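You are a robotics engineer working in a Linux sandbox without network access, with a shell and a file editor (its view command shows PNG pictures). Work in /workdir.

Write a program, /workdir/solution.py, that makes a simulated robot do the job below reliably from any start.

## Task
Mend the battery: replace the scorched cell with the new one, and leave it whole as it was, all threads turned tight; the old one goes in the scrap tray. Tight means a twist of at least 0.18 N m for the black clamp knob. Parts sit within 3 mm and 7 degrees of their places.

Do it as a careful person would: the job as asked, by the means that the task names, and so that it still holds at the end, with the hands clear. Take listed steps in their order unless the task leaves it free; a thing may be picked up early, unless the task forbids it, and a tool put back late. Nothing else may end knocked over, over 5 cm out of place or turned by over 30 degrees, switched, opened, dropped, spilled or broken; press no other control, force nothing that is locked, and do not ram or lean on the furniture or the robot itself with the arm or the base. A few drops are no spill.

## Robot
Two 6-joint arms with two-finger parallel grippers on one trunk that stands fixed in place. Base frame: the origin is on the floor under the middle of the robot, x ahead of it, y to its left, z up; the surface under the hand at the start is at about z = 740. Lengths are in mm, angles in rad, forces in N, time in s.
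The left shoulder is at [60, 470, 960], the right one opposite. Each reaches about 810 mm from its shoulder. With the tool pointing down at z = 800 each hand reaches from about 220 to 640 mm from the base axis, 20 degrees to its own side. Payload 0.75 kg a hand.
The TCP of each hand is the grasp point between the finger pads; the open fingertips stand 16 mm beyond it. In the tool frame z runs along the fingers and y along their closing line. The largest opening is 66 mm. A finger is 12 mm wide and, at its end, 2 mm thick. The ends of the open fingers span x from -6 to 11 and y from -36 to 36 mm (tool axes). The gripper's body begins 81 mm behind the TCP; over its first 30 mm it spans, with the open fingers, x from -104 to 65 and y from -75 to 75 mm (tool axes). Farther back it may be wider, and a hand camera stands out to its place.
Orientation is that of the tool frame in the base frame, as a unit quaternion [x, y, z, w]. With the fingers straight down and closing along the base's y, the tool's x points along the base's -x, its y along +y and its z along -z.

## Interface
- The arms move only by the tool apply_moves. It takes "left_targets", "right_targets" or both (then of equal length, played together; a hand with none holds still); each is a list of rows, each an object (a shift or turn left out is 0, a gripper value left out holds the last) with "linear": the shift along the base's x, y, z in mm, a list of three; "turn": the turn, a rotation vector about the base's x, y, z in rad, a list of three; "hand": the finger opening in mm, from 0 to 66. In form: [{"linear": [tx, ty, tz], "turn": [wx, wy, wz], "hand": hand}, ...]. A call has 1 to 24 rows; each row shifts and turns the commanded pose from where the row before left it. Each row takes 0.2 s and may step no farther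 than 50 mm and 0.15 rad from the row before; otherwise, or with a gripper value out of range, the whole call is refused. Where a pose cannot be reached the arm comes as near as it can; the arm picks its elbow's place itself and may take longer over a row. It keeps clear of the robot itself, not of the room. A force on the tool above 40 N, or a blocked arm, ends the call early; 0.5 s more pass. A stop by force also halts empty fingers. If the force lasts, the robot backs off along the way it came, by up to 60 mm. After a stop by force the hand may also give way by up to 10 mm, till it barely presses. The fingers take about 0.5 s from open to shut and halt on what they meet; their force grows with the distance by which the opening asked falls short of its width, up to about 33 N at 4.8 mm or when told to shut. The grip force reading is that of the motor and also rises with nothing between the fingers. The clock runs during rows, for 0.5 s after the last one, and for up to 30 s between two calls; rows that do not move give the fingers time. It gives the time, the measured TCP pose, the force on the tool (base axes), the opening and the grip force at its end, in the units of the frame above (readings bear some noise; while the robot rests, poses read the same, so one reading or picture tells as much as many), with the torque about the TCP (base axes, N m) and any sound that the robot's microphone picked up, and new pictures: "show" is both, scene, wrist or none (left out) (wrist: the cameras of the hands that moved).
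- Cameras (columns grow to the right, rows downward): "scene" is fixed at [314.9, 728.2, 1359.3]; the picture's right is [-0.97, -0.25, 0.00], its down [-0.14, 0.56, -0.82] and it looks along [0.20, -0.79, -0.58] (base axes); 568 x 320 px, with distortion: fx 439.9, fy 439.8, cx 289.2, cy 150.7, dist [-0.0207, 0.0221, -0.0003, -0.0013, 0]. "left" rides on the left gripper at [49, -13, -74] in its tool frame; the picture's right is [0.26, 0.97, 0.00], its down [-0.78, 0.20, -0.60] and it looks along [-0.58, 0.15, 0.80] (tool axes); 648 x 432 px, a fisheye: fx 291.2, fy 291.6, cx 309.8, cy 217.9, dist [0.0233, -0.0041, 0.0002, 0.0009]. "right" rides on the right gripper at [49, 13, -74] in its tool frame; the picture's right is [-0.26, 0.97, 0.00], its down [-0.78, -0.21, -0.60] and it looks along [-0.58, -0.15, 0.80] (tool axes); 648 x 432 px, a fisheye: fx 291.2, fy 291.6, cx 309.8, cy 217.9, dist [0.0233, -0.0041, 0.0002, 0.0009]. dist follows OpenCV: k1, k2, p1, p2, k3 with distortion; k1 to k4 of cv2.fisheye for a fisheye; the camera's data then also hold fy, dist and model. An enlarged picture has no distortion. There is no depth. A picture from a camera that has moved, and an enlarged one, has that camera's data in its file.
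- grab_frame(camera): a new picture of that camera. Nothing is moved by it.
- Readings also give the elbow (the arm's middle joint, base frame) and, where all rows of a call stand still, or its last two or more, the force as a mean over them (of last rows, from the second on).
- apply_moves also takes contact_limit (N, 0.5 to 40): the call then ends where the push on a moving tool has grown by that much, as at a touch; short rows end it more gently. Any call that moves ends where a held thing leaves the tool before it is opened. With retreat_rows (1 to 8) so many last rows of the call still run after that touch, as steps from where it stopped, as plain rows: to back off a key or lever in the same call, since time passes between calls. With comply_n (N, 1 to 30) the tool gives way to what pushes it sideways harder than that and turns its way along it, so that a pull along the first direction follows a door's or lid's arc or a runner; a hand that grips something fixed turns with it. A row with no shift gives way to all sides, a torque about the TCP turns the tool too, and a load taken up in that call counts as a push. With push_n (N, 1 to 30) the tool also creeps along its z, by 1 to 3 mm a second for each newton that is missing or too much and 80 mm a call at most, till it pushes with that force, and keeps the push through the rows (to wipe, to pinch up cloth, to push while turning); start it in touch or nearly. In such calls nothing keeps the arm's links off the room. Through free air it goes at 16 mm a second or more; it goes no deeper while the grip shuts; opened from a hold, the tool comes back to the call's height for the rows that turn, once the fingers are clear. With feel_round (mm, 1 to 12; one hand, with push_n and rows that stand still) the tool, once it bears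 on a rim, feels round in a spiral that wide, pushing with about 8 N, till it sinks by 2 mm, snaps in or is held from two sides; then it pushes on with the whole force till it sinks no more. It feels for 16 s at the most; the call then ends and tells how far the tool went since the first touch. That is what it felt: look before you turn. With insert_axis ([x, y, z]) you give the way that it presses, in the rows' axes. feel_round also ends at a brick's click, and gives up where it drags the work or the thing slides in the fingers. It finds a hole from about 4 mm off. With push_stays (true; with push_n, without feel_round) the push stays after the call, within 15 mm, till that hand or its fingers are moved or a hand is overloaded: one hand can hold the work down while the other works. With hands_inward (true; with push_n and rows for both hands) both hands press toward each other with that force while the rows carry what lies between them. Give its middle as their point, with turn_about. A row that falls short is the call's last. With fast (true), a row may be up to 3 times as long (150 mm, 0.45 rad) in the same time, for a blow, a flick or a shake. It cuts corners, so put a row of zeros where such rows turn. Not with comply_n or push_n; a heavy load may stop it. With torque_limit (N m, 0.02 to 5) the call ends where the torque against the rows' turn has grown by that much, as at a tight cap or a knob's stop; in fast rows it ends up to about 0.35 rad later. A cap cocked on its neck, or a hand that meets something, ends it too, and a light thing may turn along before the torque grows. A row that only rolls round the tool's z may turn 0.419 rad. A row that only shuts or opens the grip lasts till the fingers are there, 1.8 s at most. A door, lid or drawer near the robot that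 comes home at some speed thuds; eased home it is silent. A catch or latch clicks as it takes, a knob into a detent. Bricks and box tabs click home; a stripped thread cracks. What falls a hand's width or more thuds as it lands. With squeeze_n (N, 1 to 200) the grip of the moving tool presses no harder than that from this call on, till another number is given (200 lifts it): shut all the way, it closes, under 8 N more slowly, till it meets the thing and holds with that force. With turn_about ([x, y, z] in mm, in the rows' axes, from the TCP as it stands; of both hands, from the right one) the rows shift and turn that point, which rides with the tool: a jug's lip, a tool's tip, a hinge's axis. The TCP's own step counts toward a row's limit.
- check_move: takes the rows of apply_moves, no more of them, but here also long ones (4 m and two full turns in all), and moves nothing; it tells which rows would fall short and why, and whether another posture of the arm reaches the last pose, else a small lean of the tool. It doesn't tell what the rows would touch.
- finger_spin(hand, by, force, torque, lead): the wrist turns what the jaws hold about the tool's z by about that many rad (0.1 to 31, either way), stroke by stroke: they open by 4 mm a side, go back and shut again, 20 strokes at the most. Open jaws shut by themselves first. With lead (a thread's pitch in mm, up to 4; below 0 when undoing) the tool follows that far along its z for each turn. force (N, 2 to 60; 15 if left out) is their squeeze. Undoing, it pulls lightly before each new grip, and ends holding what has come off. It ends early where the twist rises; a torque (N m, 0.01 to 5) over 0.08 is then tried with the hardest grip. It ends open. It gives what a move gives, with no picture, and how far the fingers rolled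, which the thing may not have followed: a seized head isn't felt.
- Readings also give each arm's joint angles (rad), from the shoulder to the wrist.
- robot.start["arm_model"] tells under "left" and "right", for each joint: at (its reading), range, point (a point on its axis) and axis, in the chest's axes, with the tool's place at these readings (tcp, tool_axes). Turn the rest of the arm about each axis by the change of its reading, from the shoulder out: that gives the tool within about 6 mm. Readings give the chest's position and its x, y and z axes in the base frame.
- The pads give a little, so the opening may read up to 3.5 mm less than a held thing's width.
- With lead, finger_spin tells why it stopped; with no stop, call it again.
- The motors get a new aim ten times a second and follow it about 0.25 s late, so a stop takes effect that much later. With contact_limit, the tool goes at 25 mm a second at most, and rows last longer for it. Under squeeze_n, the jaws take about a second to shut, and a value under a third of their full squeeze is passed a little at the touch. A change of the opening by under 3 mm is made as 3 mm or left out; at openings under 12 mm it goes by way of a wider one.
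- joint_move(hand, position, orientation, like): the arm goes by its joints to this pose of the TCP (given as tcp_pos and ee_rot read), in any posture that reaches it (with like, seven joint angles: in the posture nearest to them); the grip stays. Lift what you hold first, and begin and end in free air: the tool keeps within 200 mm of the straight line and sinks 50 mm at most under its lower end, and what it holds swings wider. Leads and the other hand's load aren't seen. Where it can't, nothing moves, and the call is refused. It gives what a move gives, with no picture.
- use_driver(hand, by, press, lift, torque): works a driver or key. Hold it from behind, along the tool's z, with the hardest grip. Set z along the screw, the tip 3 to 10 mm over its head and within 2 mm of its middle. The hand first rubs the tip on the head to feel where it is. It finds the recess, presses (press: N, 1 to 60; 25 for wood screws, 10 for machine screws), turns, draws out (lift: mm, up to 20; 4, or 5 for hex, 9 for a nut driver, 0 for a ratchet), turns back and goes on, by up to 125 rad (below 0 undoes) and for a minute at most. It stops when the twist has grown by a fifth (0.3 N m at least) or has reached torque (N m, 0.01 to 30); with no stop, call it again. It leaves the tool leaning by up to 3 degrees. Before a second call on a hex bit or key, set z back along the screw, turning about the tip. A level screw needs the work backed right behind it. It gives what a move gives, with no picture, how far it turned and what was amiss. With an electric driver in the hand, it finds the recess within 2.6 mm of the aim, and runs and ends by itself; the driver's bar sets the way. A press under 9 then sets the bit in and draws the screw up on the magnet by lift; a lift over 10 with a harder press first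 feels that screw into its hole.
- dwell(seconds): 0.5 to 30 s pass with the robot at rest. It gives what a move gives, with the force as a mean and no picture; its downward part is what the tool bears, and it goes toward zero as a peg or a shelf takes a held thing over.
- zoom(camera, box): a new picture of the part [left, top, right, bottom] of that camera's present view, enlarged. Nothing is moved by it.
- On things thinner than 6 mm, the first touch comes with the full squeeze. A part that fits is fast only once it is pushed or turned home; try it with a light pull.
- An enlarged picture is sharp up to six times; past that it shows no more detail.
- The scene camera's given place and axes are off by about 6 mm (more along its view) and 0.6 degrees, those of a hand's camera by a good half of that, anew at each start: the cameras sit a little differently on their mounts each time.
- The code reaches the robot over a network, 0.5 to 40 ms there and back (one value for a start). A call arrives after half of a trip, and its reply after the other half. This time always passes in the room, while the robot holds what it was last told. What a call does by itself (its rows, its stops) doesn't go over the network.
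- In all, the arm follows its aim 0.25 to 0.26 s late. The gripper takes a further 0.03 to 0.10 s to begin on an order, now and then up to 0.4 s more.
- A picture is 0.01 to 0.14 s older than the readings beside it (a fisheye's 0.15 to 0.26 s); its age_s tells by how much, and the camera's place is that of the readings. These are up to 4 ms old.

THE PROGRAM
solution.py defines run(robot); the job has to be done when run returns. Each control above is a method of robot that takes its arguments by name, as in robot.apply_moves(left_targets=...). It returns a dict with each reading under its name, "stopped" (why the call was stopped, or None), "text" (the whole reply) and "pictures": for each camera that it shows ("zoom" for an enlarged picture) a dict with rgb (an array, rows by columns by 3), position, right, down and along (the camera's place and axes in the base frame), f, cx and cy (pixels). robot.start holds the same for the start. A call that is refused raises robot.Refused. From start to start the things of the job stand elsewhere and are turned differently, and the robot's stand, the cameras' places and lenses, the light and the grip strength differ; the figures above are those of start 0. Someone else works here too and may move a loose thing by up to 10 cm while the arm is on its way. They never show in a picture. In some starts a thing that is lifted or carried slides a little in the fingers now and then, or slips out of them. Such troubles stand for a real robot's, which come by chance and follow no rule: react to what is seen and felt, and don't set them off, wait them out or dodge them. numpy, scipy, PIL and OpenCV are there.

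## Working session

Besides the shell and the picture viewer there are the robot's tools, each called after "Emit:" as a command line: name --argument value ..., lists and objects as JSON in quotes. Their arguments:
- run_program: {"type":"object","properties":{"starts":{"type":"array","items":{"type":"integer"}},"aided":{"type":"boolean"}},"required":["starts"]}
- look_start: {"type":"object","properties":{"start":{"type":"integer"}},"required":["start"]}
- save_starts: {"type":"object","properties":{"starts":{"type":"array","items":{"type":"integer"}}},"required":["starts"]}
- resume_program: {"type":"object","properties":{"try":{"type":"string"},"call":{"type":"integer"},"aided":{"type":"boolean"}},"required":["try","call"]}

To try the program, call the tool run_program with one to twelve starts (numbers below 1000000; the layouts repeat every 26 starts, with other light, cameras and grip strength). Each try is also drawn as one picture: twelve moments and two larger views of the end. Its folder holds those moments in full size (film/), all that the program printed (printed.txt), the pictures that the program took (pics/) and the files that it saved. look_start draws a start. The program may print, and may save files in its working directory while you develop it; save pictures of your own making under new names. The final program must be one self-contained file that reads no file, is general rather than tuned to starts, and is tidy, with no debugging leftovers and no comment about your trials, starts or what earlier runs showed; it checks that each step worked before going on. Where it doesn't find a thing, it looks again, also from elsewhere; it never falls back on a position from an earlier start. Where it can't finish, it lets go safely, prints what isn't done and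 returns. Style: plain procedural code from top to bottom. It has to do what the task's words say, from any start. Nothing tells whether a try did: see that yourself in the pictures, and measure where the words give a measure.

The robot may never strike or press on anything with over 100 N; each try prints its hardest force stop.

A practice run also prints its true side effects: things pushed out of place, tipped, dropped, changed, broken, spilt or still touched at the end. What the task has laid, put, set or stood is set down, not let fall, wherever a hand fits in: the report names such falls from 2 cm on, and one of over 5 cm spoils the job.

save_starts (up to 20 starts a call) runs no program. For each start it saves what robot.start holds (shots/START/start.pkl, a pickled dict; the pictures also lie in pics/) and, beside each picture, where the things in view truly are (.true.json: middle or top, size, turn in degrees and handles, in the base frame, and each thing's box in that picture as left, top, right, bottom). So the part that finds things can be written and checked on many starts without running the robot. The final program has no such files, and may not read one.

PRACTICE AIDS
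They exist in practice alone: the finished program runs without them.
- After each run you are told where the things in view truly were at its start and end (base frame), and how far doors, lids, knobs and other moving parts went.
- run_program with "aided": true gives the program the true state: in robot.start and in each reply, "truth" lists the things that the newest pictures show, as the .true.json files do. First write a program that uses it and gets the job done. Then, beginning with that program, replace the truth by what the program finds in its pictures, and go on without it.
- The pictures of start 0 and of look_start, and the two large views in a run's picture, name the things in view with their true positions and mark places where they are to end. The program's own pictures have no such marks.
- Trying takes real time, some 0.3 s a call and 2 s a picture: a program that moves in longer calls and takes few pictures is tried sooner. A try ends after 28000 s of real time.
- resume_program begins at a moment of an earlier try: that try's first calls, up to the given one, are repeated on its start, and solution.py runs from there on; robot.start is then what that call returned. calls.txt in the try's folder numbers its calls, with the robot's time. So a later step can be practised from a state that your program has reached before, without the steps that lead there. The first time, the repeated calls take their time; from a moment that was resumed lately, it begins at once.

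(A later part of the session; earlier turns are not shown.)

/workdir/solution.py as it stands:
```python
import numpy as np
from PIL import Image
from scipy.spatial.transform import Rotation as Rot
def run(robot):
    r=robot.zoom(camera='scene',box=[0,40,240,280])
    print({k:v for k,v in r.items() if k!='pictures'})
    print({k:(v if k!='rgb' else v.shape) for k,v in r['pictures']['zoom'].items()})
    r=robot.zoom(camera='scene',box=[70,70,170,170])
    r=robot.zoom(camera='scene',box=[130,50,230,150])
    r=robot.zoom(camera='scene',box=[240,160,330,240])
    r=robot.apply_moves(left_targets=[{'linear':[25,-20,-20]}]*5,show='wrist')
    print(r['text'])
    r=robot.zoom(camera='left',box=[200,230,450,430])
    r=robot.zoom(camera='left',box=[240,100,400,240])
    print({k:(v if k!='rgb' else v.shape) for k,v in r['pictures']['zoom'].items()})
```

View /workdir/runs/003_start2/pics/005_left.png

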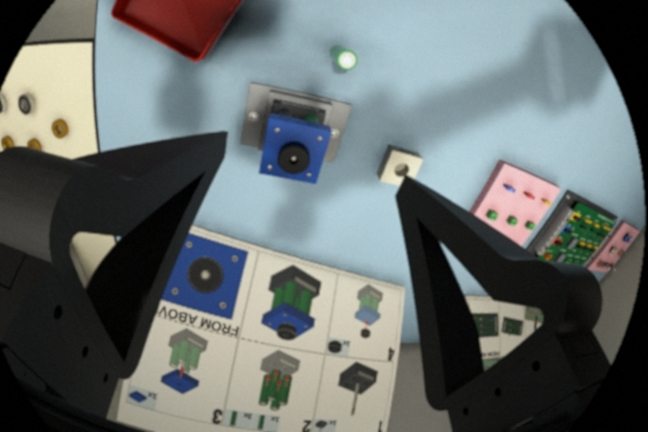

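View /workdir/runs/003_start2/pics/006_zoom.png

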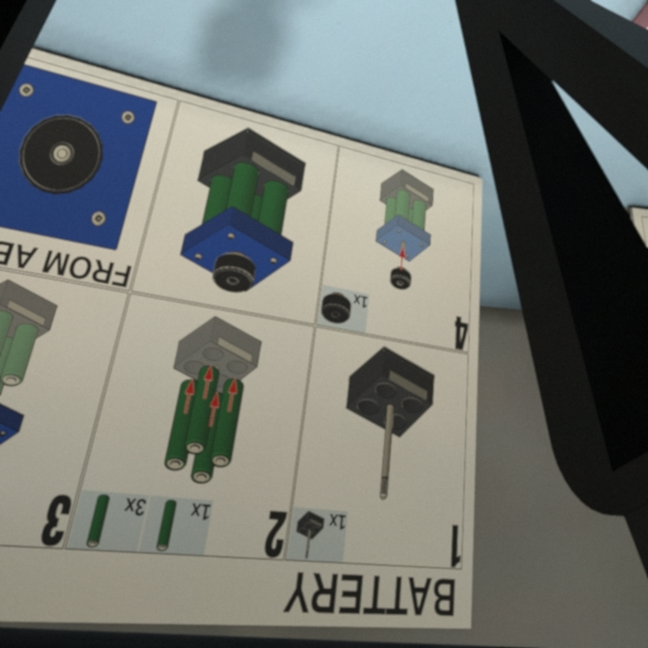

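View /workdir/runs/003_start2/pics/007_zoom.png

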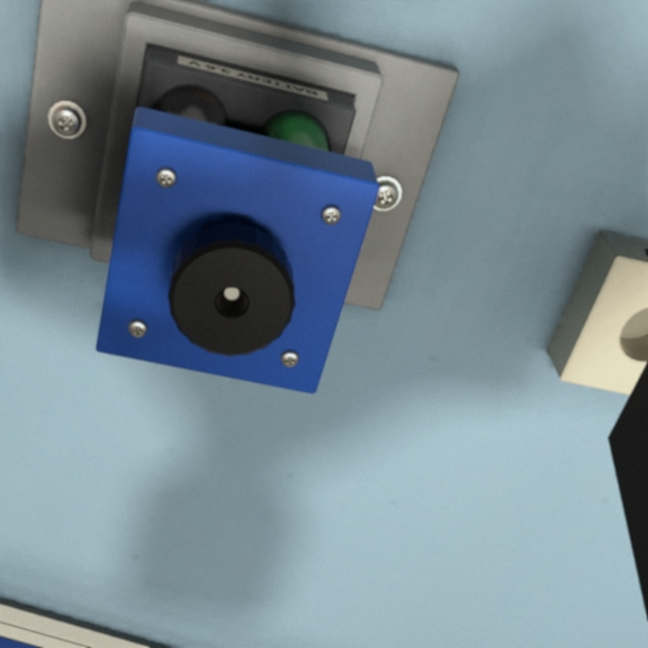

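View /workdir/runs/003_start2/pics/002_zoom.png

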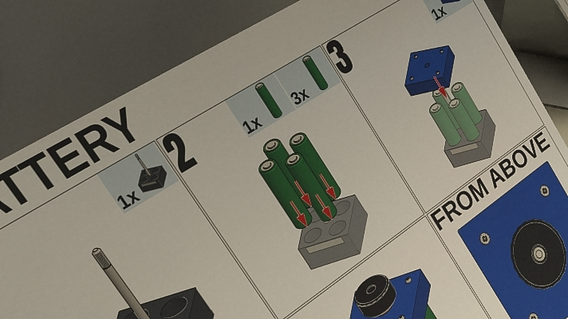

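View /workdir/runs/003_start2/pics/003_zoom.png

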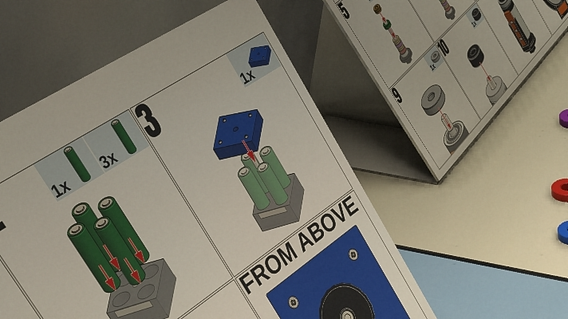

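View /workdir/runs/003_start2/pics/004_zoom.png

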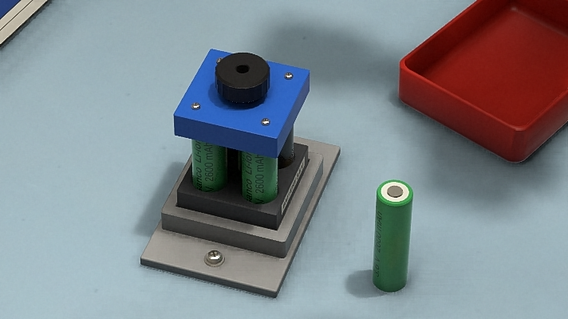

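```bash
cd /workdir; python3 -c "
from PIL import Image
import pickle,numpy as np
from scipy.spatial.transform import Rotation as Rot
W=Image.new('RGB',(426*4,240*4))
for i,s in enumerate(range(10,26)):
    W.paste(Image.open(f'shots/{s}/pics/000_scene.png').resize((426,240)),(426*(i%4),240*(i//4)))
W.save('pics/m1.png')
for s in range(0,10):
    d=pickle.load(open(f'shots/{s}/start.pkl','rb'))
    for h in ['left','right']:
        p=d['pictures'][h];R=Rot.from_quat(d[h+'_ee_rot']).as_matrix()
        print(s,h,p['f'],p['fy'],p['cx'],p['cy'],p['dist'],p['rgb'].shape,(R.T@(p['position']-d[h+'_tcp_pos'])).round(1),(R.T@p['along']).round(3),(R.T@p['right']).round(3))
"

```

```text
0 left 291.2 291.6 309.8 217.9 [ 0.0233 -0.0041  0.0002  0.0009] (432, 648, 3) [ 48.4 -12.2 -73.8] [-0.579  0.153  0.801] [ 0.255  0.967 -0.001]
0 right 291.2 291.6 309.8 217.9 [ 0.0233 -0.0041  0.0002  0.0009] (432, 648, 3) [ 48.9  12.7 -74.2] [-0.578 -0.152  0.802] [-0.256  0.967 -0.002]
1 left 291.2 291.6 309.8 217.9 [ 0.0233 -0.0041  0.0002  0.0009] (432, 648, 3) [ 49.6 -12.9 -74. ] [-0.577  0.154  0.802] [ 0.257  0.966 -0.   ]
1 right 291.2 291.6 309.8 217.9 [ 0.0233 -0.0041  0.0002  0.0009] (432, 648, 3) [ 48.2  12.4 -74.2] [-0.577 -0.151  0.802] [-0.255  0.967 -0.001]
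2 left 291.2 291.6 309.8 217.9 [ 0.0233 -0.0041  0.0002  0.0009] (432, 648, 3) [ 49.1 -12.3 -73.9] [-0.577  0.152  0.802] [ 0.255  0.967 -0.   ]
2 right 291.2 291.6 309.8 217.9 [ 0.0233 -0.0041  0.0002  0.0009] (432, 648, 3) [ 48.4  12.2 -74.1] [-0.578 -0.153  0.801] [-0.257  0.966 -0.   ]
3 left 291.2 291.6 309.8 217.9 [ 0.0233 -0.0041  0.0002  0.0009] (432, 648, 3) [ 47.6 -13.2 -73.9] [-0.576  0.153  0.803] [0.258 0.966 0.001]
3 right 291.2 291.6 309.8 217.9 [ 0.0233 -0.0041  0.0002  0.0009] (432, 648, 3) [ 48.6  13.  -74.4] [-0.577 -0.153  0.802] [-0.255  0.967  0.001]
4 left 291.2 291.6 309.8 217.9 [ 0.0233 -0.0041  0.0002  0.0009] (432, 648, 3) [ 49.4 -13.6 -73.5] [-0.577  0.154  0.802] [ 0.256  0.967 -0.001]
4 right 291.2 291.6 309.8 217.9 [ 0.0233 -0.0041  0.0002  0.0009] (432, 648, 3) [ 48.   12.8 -74.1] [-0.577 -0.152  0.803] [-0.257  0.967 -0.002]
5 left 291.2 291.6 309.8 217.9 [ 0.0233 -0.0041  0.0002  0.0009] (432, 648, 3) [ 48.  -11.7 -73.7] [-0.577  0.153  0.803] [ 0.255  0.967 -0.001]
5 right 291.2 291.6 309.8 217.9 [ 0.0233 -0.0041  0.0002  0.0009] (432, 648, 3) [ 49.   12.6 -74.4] [-0.577 -0.152  0.802] [-0.255  0.967  0.   ]
6 left 291.2 291.6 309.8 217.9 [ 0.0233 -0.0041  0.0002  0.0009] (432, 648, 3) [ 48.3 -12.3 -73.6] [-0.577  0.154  0.802] [ 0.258  0.966 -0.   ]
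6 right 291.2 291.6 309.8 217.9 [ 0.0233 -0.0041  0.0002  0.0009] (432, 648, 3) [ 49.   12.9 -74.3] [-0.576 -0.152  0.803] [-0.255  0.967 -0.   ]
7 left 291.2 291.6 309.8 217.9 [ 0.0233 -0.0041  0.0002  0.0009] (432, 648, 3) [ 49.2 -13.4 -73.6] [-0.577  0.151  0.802] [0.255 0.967 0.002]
7 right 291.2 291.6 309.8 217.9 [ 0.0233 -0.0041  0.0002  0.0009] (432, 648, 3) [ 48.   13.  -74.1] [-0.577 -0.152  0.802] [-0.256  0.967 -0.001]
8 left 291.2 291.6 309.8 217.9 [ 0.0233 -0.0041  0.0002  0.0009] (432, 648, 3) [ 47.5 -13.2 -73.6] [-0.577  0.154  0.802] [ 0.255  0.967 -0.002]
8 right 291.2 291.6 309.8 217.9 [ 0.0233 -0.0041  0.0002  0.0009] (432, 648, 3) [ 49.   13.2 -74.3] [-0.576 -0.152  0.803] [-0.257  0.966 -0.002]
9 left 291.2 291.6 309.8 217.9 [ 0.0233 -0.0041  0.0002  0.0009] (432, 648, 3) [ 47.8 -12.7 -73.6] [-0.577  0.154  0.802] [ 0.256  0.967 -0.002]
9 right 291.2 291.6 309.8 217.9 [ 0.0233 -0.0041  0.0002  0.0009] (432, 648, 3) [ 49.1  12.9 -74.3] [-0.576 -0.151  0.803] [-0.256  0.967 -0.002]
```

View /workdir/pics/m1.png

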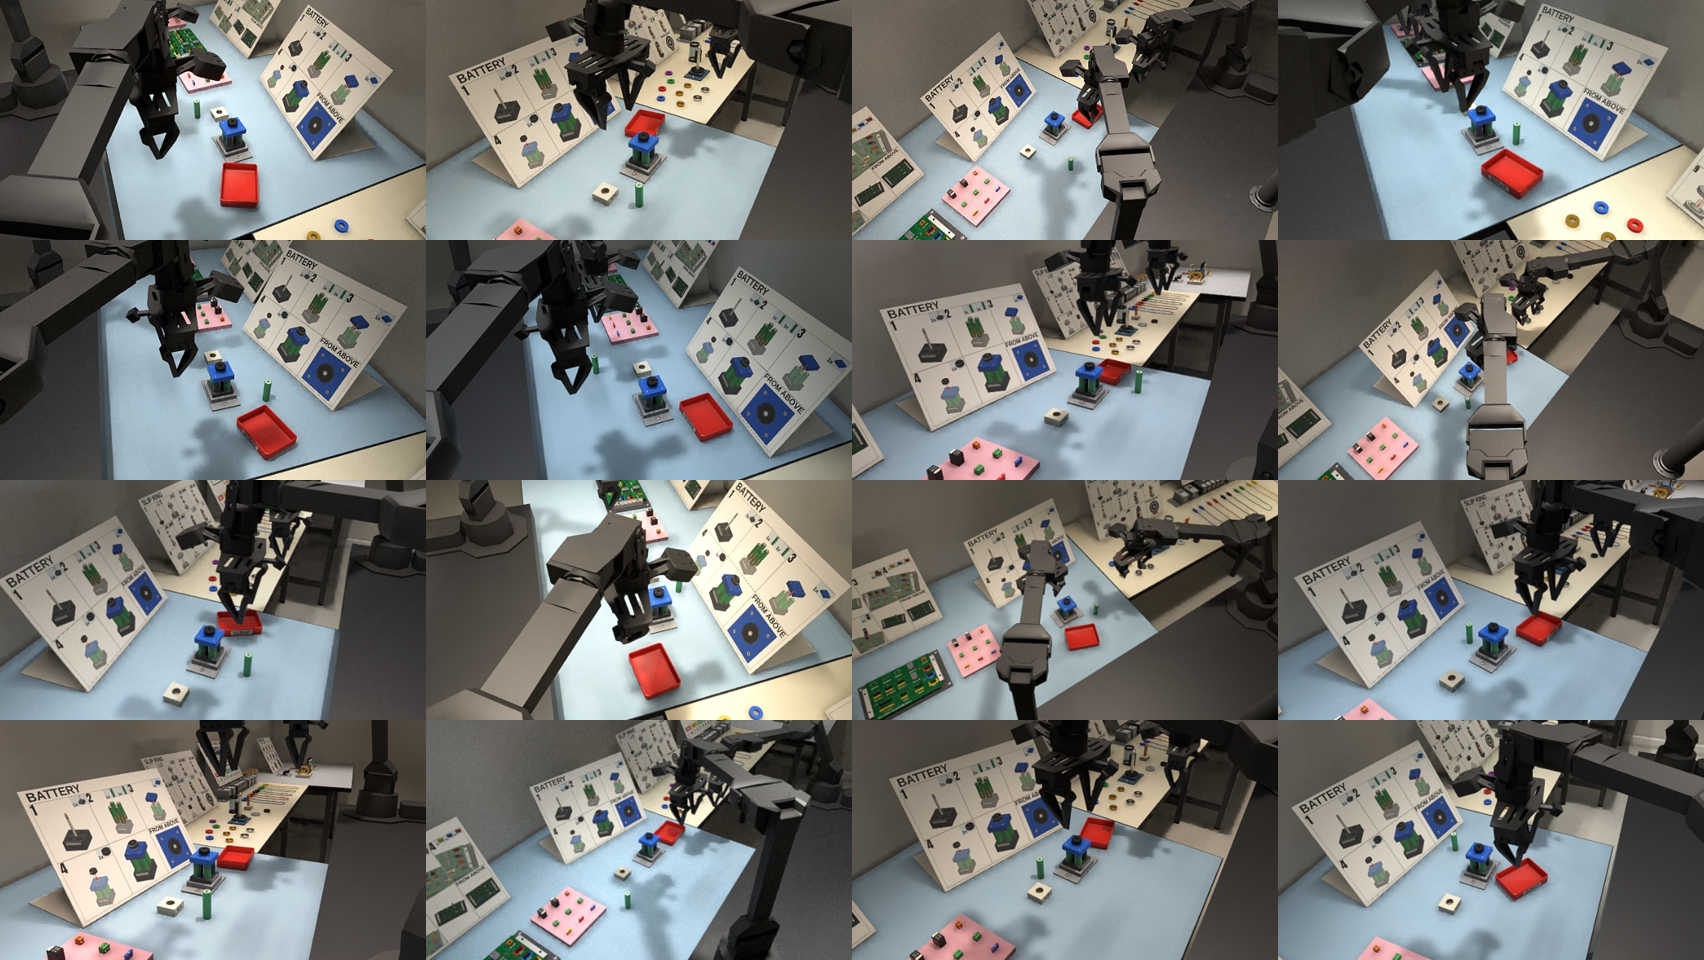

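```bash
cd /workdir; python3 -c "
from PIL import Image,ImageDraw
import pickle,numpy as np
W=Image.new('RGB',(560*3,200*4))
for i,s in enumerate(range(0,12)):
    im=Image.open(f'shots/{s}/pics/000_left.png').crop((180,110,460,210)).resize((560,200),Image.BICUBIC)
    d=ImageDraw.Draw(im)
    for x,y in [(226,133),(403,178)]:
        d.ellipse([(x-180)*2-2,(y-110)*2-2,(x-180)*2+2,(y-110)*2+2],fill='yellow')
    W.paste(im,(560*(i%3),200*(i//3)))
W.save('pics/m1.png')
"

```

```text
(no output)
```

View /workdir/pics/m1.png

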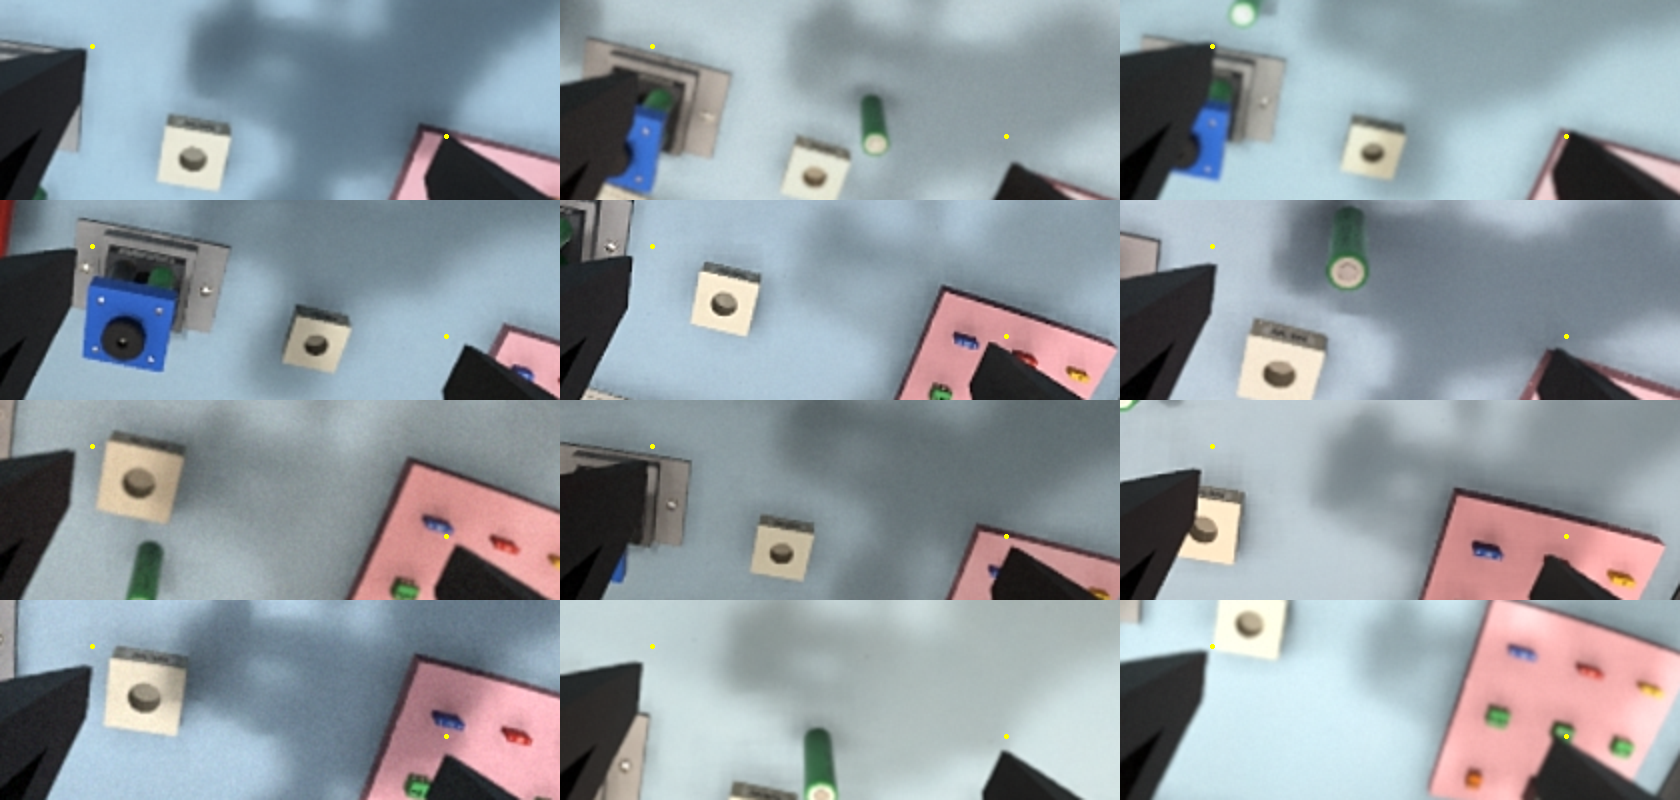

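```bash
cd /workdir; mkdir -p dev; cat > dev/base.py <<'E'
import numpy as np, pickle, time
from scipy.spatial.transform import Rotation as Rot
np.set_printoptions(precision=2,suppress=True,linewidth=150)
S={}
LOG=[]
def call(name,**kw):
    r=getattr(S['robot'],name)(**kw)
    S['n']+=1
    if 'left_tcp_pos' in r: S['r']=r
    LOG.append((S['n'],name,kw,{k:v for k,v in S['r'].items() if k not in('pictures','truth','text')},r.get('text')))
    return r
def init(robot):
    S['robot']=robot;S['r']=robot.start;S['n']=0
    for h in('left','right'): S[h]=pose(h)
def save(): pickle.dump(LOG,open('log.pkl','wb'))
def pose(h):
    r=S['r'];return np.array(r[h+'_tcp_pos'],float),Rot.from_quat(r[h+'_ee_rot']).as_matrix()
def ori(yaw,tilt=0):
    return (Rot.from_euler('z',yaw,degrees=True)*Rot.from_euler('y',180-tilt,degrees=True)).as_matrix()
def go(h,p,R,hand=None,step=40,**kw):
    p0,R0=S[h];p=np.array(p,float)
    w=Rot.from_matrix(R@R0.T).as_rotvec();d=p-p0
    n=int(max(1,np.ceil(np.linalg.norm(d)/step),np.ceil(np.linalg.norm(w)/.14)))
    row={'linear':list(d/n),'turn':list(w/n)}
    if hand is not None: row['hand']=hand
    r=call('apply_moves',**{h+'_targets':[row]*n},**kw)
    S[h]=(p,R)
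    q,Q=pose(h)
    print(S['n'],'t',r['t'],'go',p,'err',q-p,np.degrees(Rot.from_matrix(Q@R.T).as_rotvec()),'F',r[h+'_wrist_force'],'w',r[h+'_width'],r[h+'_finger_force'],r['stopped'])
    return r
def zoom(h,box): return call('zoom',camera=h,box=box)['pictures']['zoom']
def extra(r):
    return [l for l in r['text'].split('\n') if not l.startswith(('left_','right_','chest','t:'))]
E
cat dev/base.py - > solution.py <<'E'
def run(robot):
    init(robot);h='left'
    go(h,[380,260,900],ori(0))
    for w in (66,40,20,0):
        go(h,[380,260,900],ori(0),hand=w);call('dwell',seconds=0.5)
        zoom(h,[170,40,450,320])
    go(h,[380,260,930],ori(0),hand=66)
    B=np.array([470,105,0])
    for d,y,t in [([0,0,900],0,0),([0,0,870],0,0),([0,0,870],-45,0),([0,0,870],-90,0),([0,0,870],45,0),([-40,-40,860],45,25),([-60,0,850],0,25),([-45,45,850],-45,25),([0,60,850],-90,25),([-50,50,950],-45,10)]:
        go(h,B+d,ori(y,t));call('dwell',seconds=0.5)
        print('  after dwell',pose(h)[0]-(B+d))
        zoom(h,[170,30,450,310])
    zoom(h,[0,0,648,432])
    zoom(h,[100,0,532,432])
    save()
E
```

```text
(no output)
```

Emit:
run_program --starts '[2]'

```text
start 2: the program ran to its end; ended at 38 s after 46 calls; force stops 0; side effects: none; picture: runs/004_start2/film.png
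truly, at the start (base frame, mm): green cell middle [484.0, 119.0, 782.0], turned -90.0 degrees; green cell middle [456.0, 119.0, 782.0], turned -90.0 degrees; new cell middle [380.0, 131.0, 772.0], turned 32.0 degrees; blue contact lid middle [470.0, 105.0, 817.0], turned -90.0 degrees; black clamp knob middle [470.0, 105.0, 832.0], turned -90.0 degrees; scorched cell middle [456.0, 91.0, 782.0], turned -90.0 degrees; scrap top [352.0, -44.0, 744.0], turned 67.0 degrees; scrap tray middle [352.0, -44.0, 754.0], turned 67.0 degrees; battery case middle [470.0, 105.0, 790.0], turned -90.0 degrees; cell stand middle [490.0, 245.0, 750.0], turned -90.0 degrees; brass contact ring middle [520.0, -220.0, 744.0], turned -90.0 degrees; ball bearing middle [485.0, -285.0, 745.0], turned -90.0 degrees; blue blade fuse middle [468.0, 426.0, 758.0], turned -90.0 degrees
truly, at the end (base frame, mm): green cell middle [484.0, 119.0, 782.0], turned -90.0 degrees; green cell middle [456.0, 119.0, 782.0], turned -90.0 degrees; new cell middle [380.0, 131.0, 772.0], turned 32.0 degrees; blue contact lid middle [470.0, 105.0, 817.0], turned -90.0 degrees; black clamp knob middle [470.0, 105.0, 832.0], turned -90.0 degrees; scorched cell middle [456.0, 91.0, 782.0], turned -90.0 degrees; scrap top [352.0, -44.0, 744.0], turned 67.0 degrees; battery case middle [470.0, 105.0, 790.0], turned -90.0 degrees; cell stand middle [490.0, 245.0, 750.0], turned -90.0 degrees; scrap tray middle [352.0, -44.0, 754.0], turned 67.0 degrees; blue blade fuse middle [468.0, 426.0, 758.0], turned -90.0 degrees; green terminal plug middle [520.0, 426.0, 757.0], turned -90.0 degrees; orange terminal plug middle [576.0, 426.0, 757.0], turned -90.0 degrees; leaflet middle [773.0, 144.0, 873.0], turned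 -100.0 degrees; red blade fuse middle [468.0, 478.0, 758.0], turned -90.0 degrees; green terminal plug middle [520.0, 478.0, 757.0], turned 90.0 degrees
1 t 1.8 go [380. 260. 900.] err [-1.6  0.5  4.5] [-0.46 -0.46 -0.11] F [-0.1, 0.0, 1.9] w 66.0 0.0 None
2 t 2.5 go [380. 260. 900.] err [-1.2  0.2  3.7] [-0.57 -0.46 -0.23] F [1.2, -0.4, 1.2] w 66.0 0.1 None
5 t 4.4 go [380. 260. 900.] err [-1.7  0.1  3.3] [-0.69 -0.23 -0.23] F [-0.3, -1.2, 2.1] w 40.0 0.1 None
8 t 6.3 go [380. 260. 900.] err [-1.5  0.   2.6] [-0.69 -0.23 -0.23] F [-0.7, 0.4, 1.7] w 20.0 0.1 None
11 t 8.3 go [380. 260. 900.] err [-1.7  0.3  2.1] [-0.69 -0.23 -0.23] F [1.9, -0.9, 2.0] w 0.0 25.9 None
14 t 10.0 go [380. 260. 930.] err [-4.7  2.7 -7.7] [ 0.23  1.03 -0.23] F [-0.1, -0.5, -3.0] w 66.0 0.0 None
15 t 11.5 go [470. 105. 900.] err [-3.4  4.9 -2.9] [ 0.    0.46 -0.23] F [-6.3, 5.9, -1.1] w 66.0 0.1 None
  after dwell [-2.5  4.1 -3.3]
18 t 13.2 go [470. 105. 870.] err [-0.2  1.6  1.4] [-0.46 -0.11 -0.11] F [1.0, -0.4, 3.0] w 66.0 0.1 None
  after dwell [0.1 1.6 0.9]
21 t 16.0 go [470. 105. 870.] err [-4.2  1.5 -3.2] [-0.39  1.15  0.08] F [-5.6, 3.7, -0.2] w 66.0 0.0 None
  after dwell [-4.2  1.5 -3.2]
24 t 18.8 go [470. 105. 870.] err [-4.6  1.5 -3.4] [0.24 2.03 0.32] F [-2.0, 2.2, 0.3] w 66.0 0.0 None
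  after dwell [-4.   1.  -3.5]
27 t 23.7 go [470. 105. 870.] err [ -2.4   5.2 -11.6] [ 1.33  0.68 -0.33] F [1.2, -0.1, -1.6] w 66.0 0.1 None
  after dwell [ -2.7   5.3 -11.4]
30 t 26.1 go [430.  65. 860.] err [-4.5  0.9 -4.4] [ 0.9   0.18 -0.85] F [-6.1, 9.3, 0.4] w 66.0 0.2 None
  after dwell [-3.4  1.3 -3.8]
33 t 28.8 go [410. 105. 850.] err [ -4.1   0.9 -10.3] [0.81 0.51 0.06] F [3.0, -5.1, -2.8] w 66.0 0.0 None
  after dwell [ -4.5   1.4 -10.1]
36 t 31.5 go [425. 150. 850.] err [-5.   2.2 -7.9] [ 0.21  1.42 -0.14] F [5.2, -4.7, -2.2] w 66.0 0.0 None
  after dwell [-5.1  2.2 -7.9]
39 t 34.3 go [470. 165. 850.] err [-6.4  1.6 -2.8] [-0.    1.93 -0.26] F [-6.6, 2.5, 0.8] w 66.0 0.0 None
  after dwell [-6.3  1.3 -2.7]
42 t 37.0 go [420. 155. 950.] err [ -2.3   4.  -12.2] [ 0.63  2.28 -0.16] F [1.2, 1.1, -3.5] w 66.0 0.1 None
  after dwell [ -2.4   4.8 -12. ]
```

```bash
cd /workdir; cat > dev/mont.py <<'E'
import sys
from PIL import Image,ImageDraw
def mont(files,cols,size,out='/workdir/pics/m.png'):
    ims=[Image.open(f).convert('RGB') if isinstance(f,str) else Image.fromarray(f) for f in files]
    h=max(int(size*i.height/i.width) for i in ims)
    W=Image.new('RGB',(size*cols,h*((len(ims)+cols-1)//cols)))
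    for k,(i,f) in enumerate(zip(ims,files)):
        i=i.resize((size,int(size*i.height/i.width)),Image.LANCZOS)
        ImageDraw.Draw(i).text((3,3),'/'.join(f.split('/')[-3::2]) if isinstance(f,str) else str(k),fill='yellow')
        W.paste(i,(size*(k%cols),h*(k//cols)))
    W.save(out)
if __name__=='__main__': mont(sys.argv[3:],int(sys.argv[1]),int(sys.argv[2]))
E
ls runs/004_start2/pics/*zoom.png; python3 dev/mont.py 4 420 runs/004_start2/pics/*zoom.png; cat runs/004_start2/pics/04[456]_zoom.json
```

```text
runs/004_start2/pics/004_zoom.png
runs/004_start2/pics/008_zoom.png
runs/004_start2/pics/011_zoom.png
runs/004_start2/pics/014_zoom.png
runs/004_start2/pics/019_zoom.png
runs/004_start2/pics/022_zoom.png
runs/004_start2/pics/026_zoom.png
runs/004_start2/pics/029_zoom.png
runs/004_start2/pics/033_zoom.png
runs/004_start2/pics/036_zoom.png
runs/004_start2/pics/040_zoom.png
runs/004_start2/pics/043_zoom.png
runs/004_start2/pics/047_zoom.png
runs/004_start2/pics/050_zoom.png
runs/004_start2/pics/051_zoom.png
runs/004_start2/pics/052_zoom.pngcat: 'runs/004_start2/pics/04[456]_zoom.json': No such file or directory
```

View /workdir/pics/m.png

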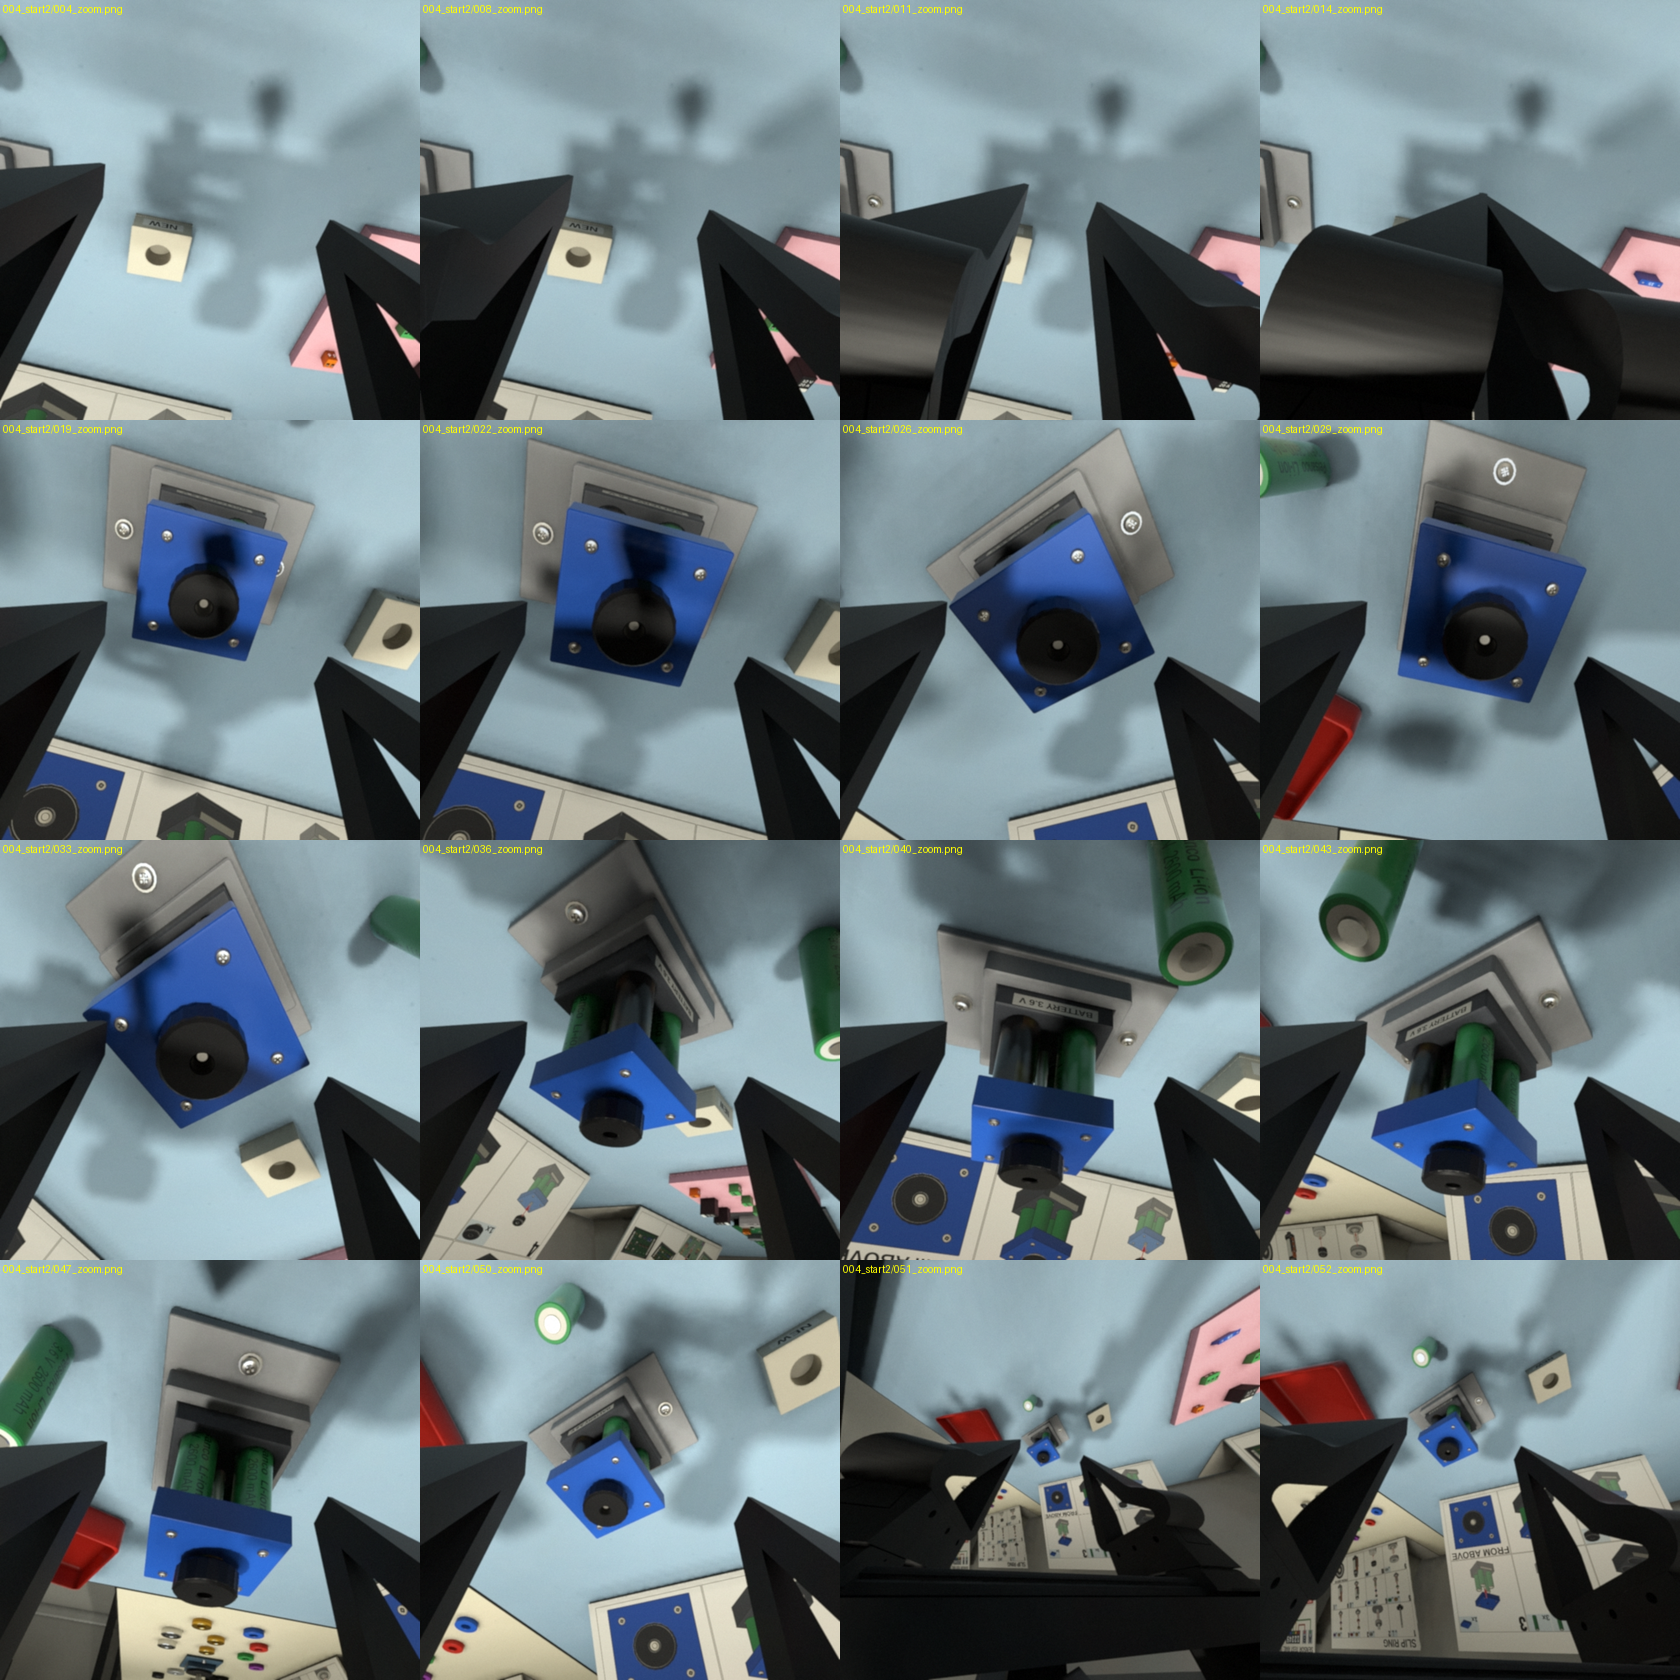

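```bash
cd /workdir; ls runs/004_start2/pics | tr '\n' ' ' | cut -c1-600; cat runs/004_start2/pics/05[012]_zoom.json; echo; cat > dev/vis0.py <<'E'
import numpy as np, cv2, json
from scipy.spatial.transform import Rotation as Rot
from PIL import Image
np.set_printoptions(precision=2,suppress=True,linewidth=170)
def load(f):
    p=json.load(open(f.replace('.png','.json')));p['rgb']=np.array(Image.open(f).convert('RGB'));return p
def frame(R=np.eye(3),p=(0,0,0)):
    T=np.eye(4);T[:3,:3]=R;T[:3,3]=p;return T
def app(T,P): return np.asarray(P,float)@T[:3,:3].T+T[:3,3]
inv=np.linalg.inv
def campose(p): return frame(Rot.from_matrix(np.array([p['right'],p['down'],p['along']]).T).as_matrix(),p['position'])
def proj(p,P): 
    return P[...,:2]/P[...,2:]*p['f']+[p['cx'],p['cy']]
def rv(T): return np.degrees(Rot.from_matrix(T[:3,:3]).as_rotvec())
E
cat > /tmp/a.py <<'E'
import sys; sys.path.insert(0,'dev')
from vis0 import *
from mont import mont
ims=[]
for n in ['040','047']:
    p=load(f'runs/004_start2/pics/{n}_zoom.png')
    im=(255*(p['rgb'][50:590,110:560]/255.)**0.6).astype(np.uint8)
    ims.append(cv2.resize(im,None,fx=2,fy=2,interpolation=cv2.INTER_CUBIC))
mont(ims,2,900)
E
python3 /tmp/a.py
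```

```text
000_left.json 000_left.png 000_right.json 000_right.png 000_scene.json 000_scene.png 004_zoom.json 004_zoom.png 008_zoom.json 008_zoom.png 011_zoom.json 011_zoom.png 014_zoom.json 014_zoom.png 019_zoom.json 019_zoom.png 022_zoom.json 022_zoom.png 026_zoom.json 026_zoom.png 029_zoom.json 029_zoom.png 033_zoom.json 033_zoom.png 036_zoom.json 036_zoom.png 040_zoom.json 040_zoom.png 043_zoom.json 043_zoom.png 047_zoom.json 047_zoom.png 050_zoom.json 050_zoom.png 051_zoom.json 051_zoom.png 052_zoom.json 052_zoom.png 
{"position": [367.6, 193.3, 1004.6], "right": [0.5066, 0.8606, -0.0518], "down": [0.6383, -0.3339, 0.6936], "along": [0.5796, -0.3844, -0.7185], "f": 533.2, "cx": 323.4, "cy": 446.9, "age_s": 0.205}{"position": [367.6, 193.3, 1004.6], "right": [0.5066, 0.8606, -0.0519], "down": [0.6383, -0.3339, 0.6936], "along": [0.5796, -0.3844, -0.7185], "f": 151.1, "cx": 323.8, "cy": 323.8, "age_s": 0.225}{"position": [367.6, 193.3, 1004.6], "right": [0.5066, 0.8606, -0.0519], "down": [0.6383, -0.3339, 0.6936], "along": [0.5796, -0.3844, -0.7185], "f": 272.6, "cx": 309.0, "cy": 328.5, "age_s": 0.212}
```

View /workdir/pics/m.png

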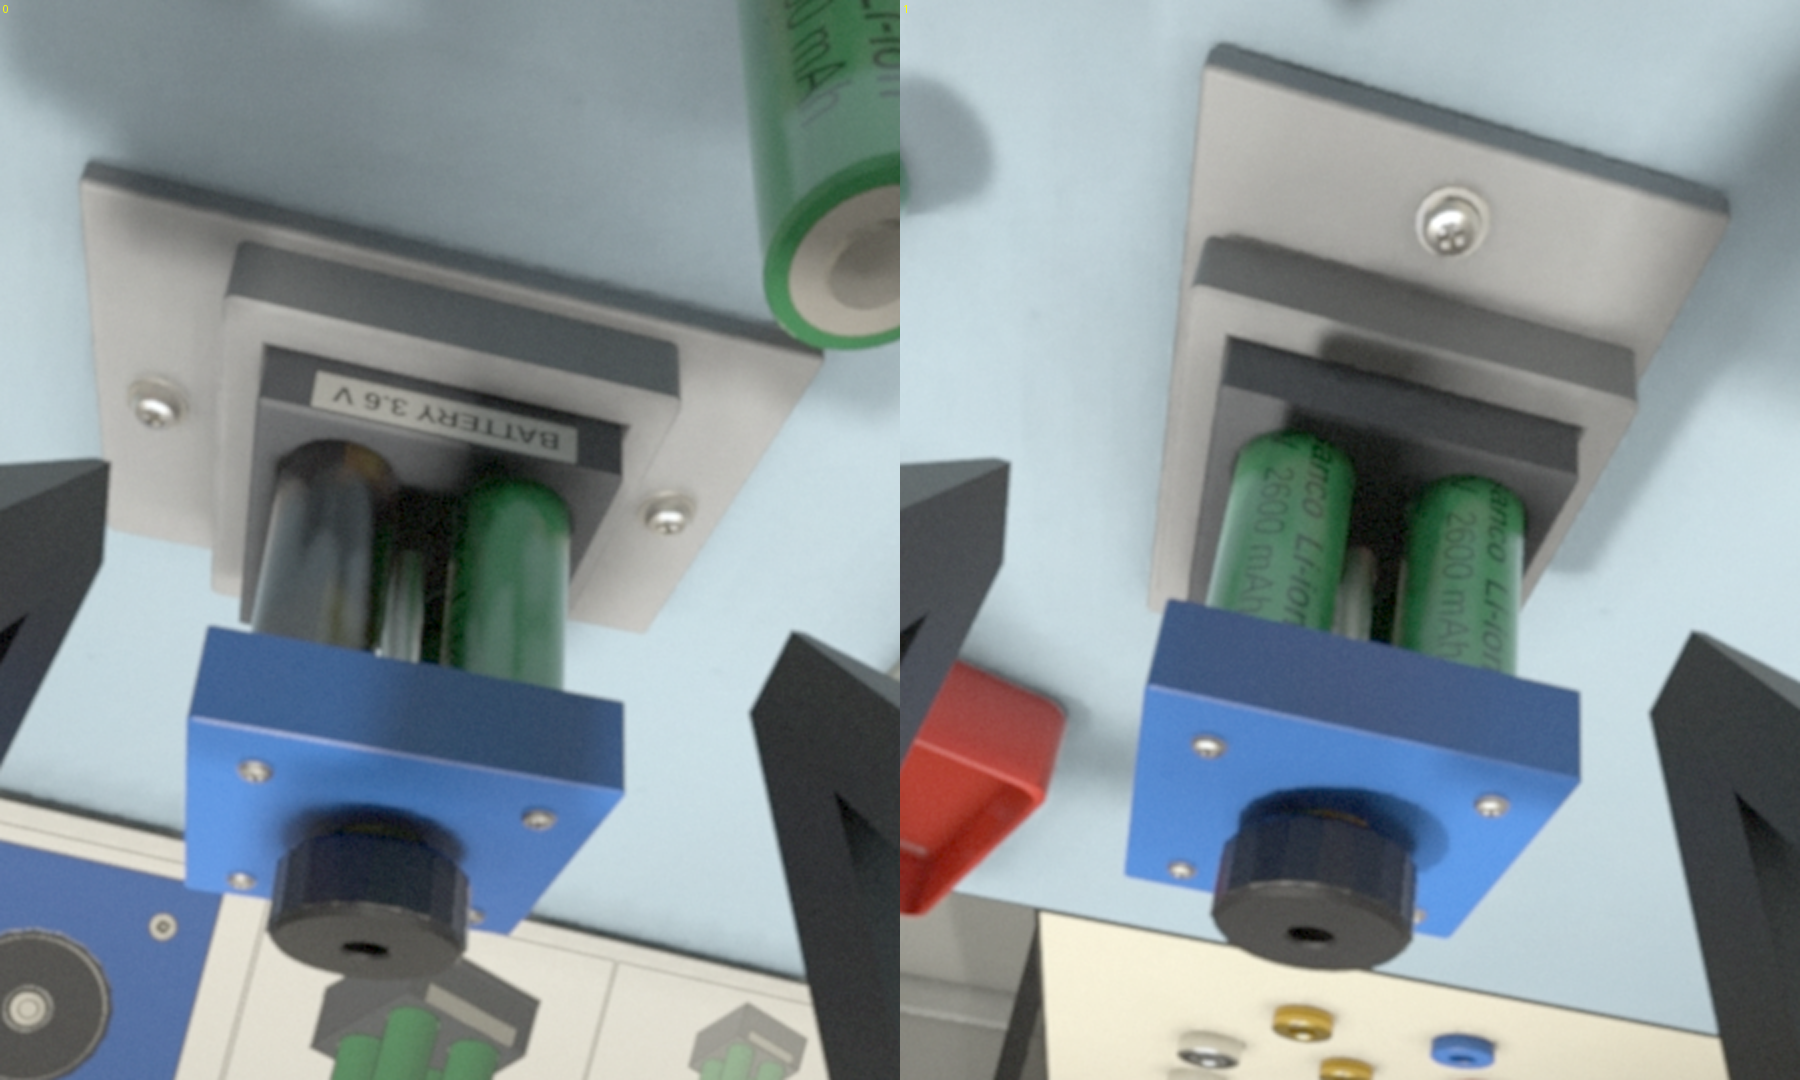

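```bash
cd /workdir; cat > /tmp/a.py <<'E'
import sys; sys.path.insert(0,'dev')
from vis0 import *
from scipy.optimize import least_squares
A=load('runs/004_start2/pics/040_zoom.png');B=load('runs/004_start2/pics/047_zoom.png')
def pts(d):
    px,py,pz,n,nz,cz=d
    a=[((-28,-28,70),(208,627)),((-28,28,70),(623,703)),((-28,-28,84),(191,716)),((-28,28,84),(623,793)),((28,-28,84),(186,887)),((28,28,84),(515,933)),
    ((-px,-py,pz),(81,177)),((-px,-py,0),(87,159)),((-px,py,pz),(826,360)),((px,py,pz),(645,633)),((-n,-n,nz),(225,292)),((-n,-n,pz),(239,240)),((-n,n,nz),(682,400)),((-n,n,pz),(679,344)),((n,-n,nz),(210,591)),((-28,-28,cz),(260,397)),((-28,28,cz),(620,475))]
    b=[((-28,28,70),(1169,600)),((28,28,70),(1579,692)),((-28,28,84),(1149,685)),((28,28,84),(1580,782)),((-28,-28,84),(1126,875)),((28,-28,84),(1449,938)),
    ((-px,py,pz),(1205,62)),((-px,py,0),(1213,41)),((px,py,pz),(1731,215)),((-n,n,nz),(1193,283)),((-n,n,pz),(1206,235)),((n,n,nz),(1639,400)),((-n,-n,nz),(1147,610)),((-28,28,cz),(1224,385)),((28,28,cz),(1577,474))]
    return [(np.array([q[0] for q in l],float),(np.array([q[1] for q in l])-[o,0])/2+[110,50]) for l,o in((a,0),(b,900))]
O=frame(p=[470,105,740])
def cam(p,x): return campose(p)@frame(Rot.from_rotvec(x[:3]).as_matrix(),x[3:])
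def res(x):
    return np.concatenate([(proj(p,app(inv(cam(p,x[6+6*i:12+6*i]))@O,P))-u).ravel() for i,(p,(P,u)) in enumerate(zip((A,B),pts(x[:6])))])
s=least_squares(res,np.r_[38,58,4,34,16,26,np.zeros(12)])
print(s.x[:6],s.fun.std())
for i,p in enumerate((A,B)):
    C=cam(p,s.x[6+6*i:12+6*i]);print(rv(C@inv(campose(p))),C[:3,3]-p['position'])
E
python3 /tmp/a.py
```

```text
[38.28 59.07  4.38 35.38 17.7  28.1 ] 1.4387375602364223
[ 1.03 -1.13 -1.49] [-3.85 -5.23  4.78]
[ 2.21 -1.47 -0.89] [-3.39 -1.69  5.71]
```

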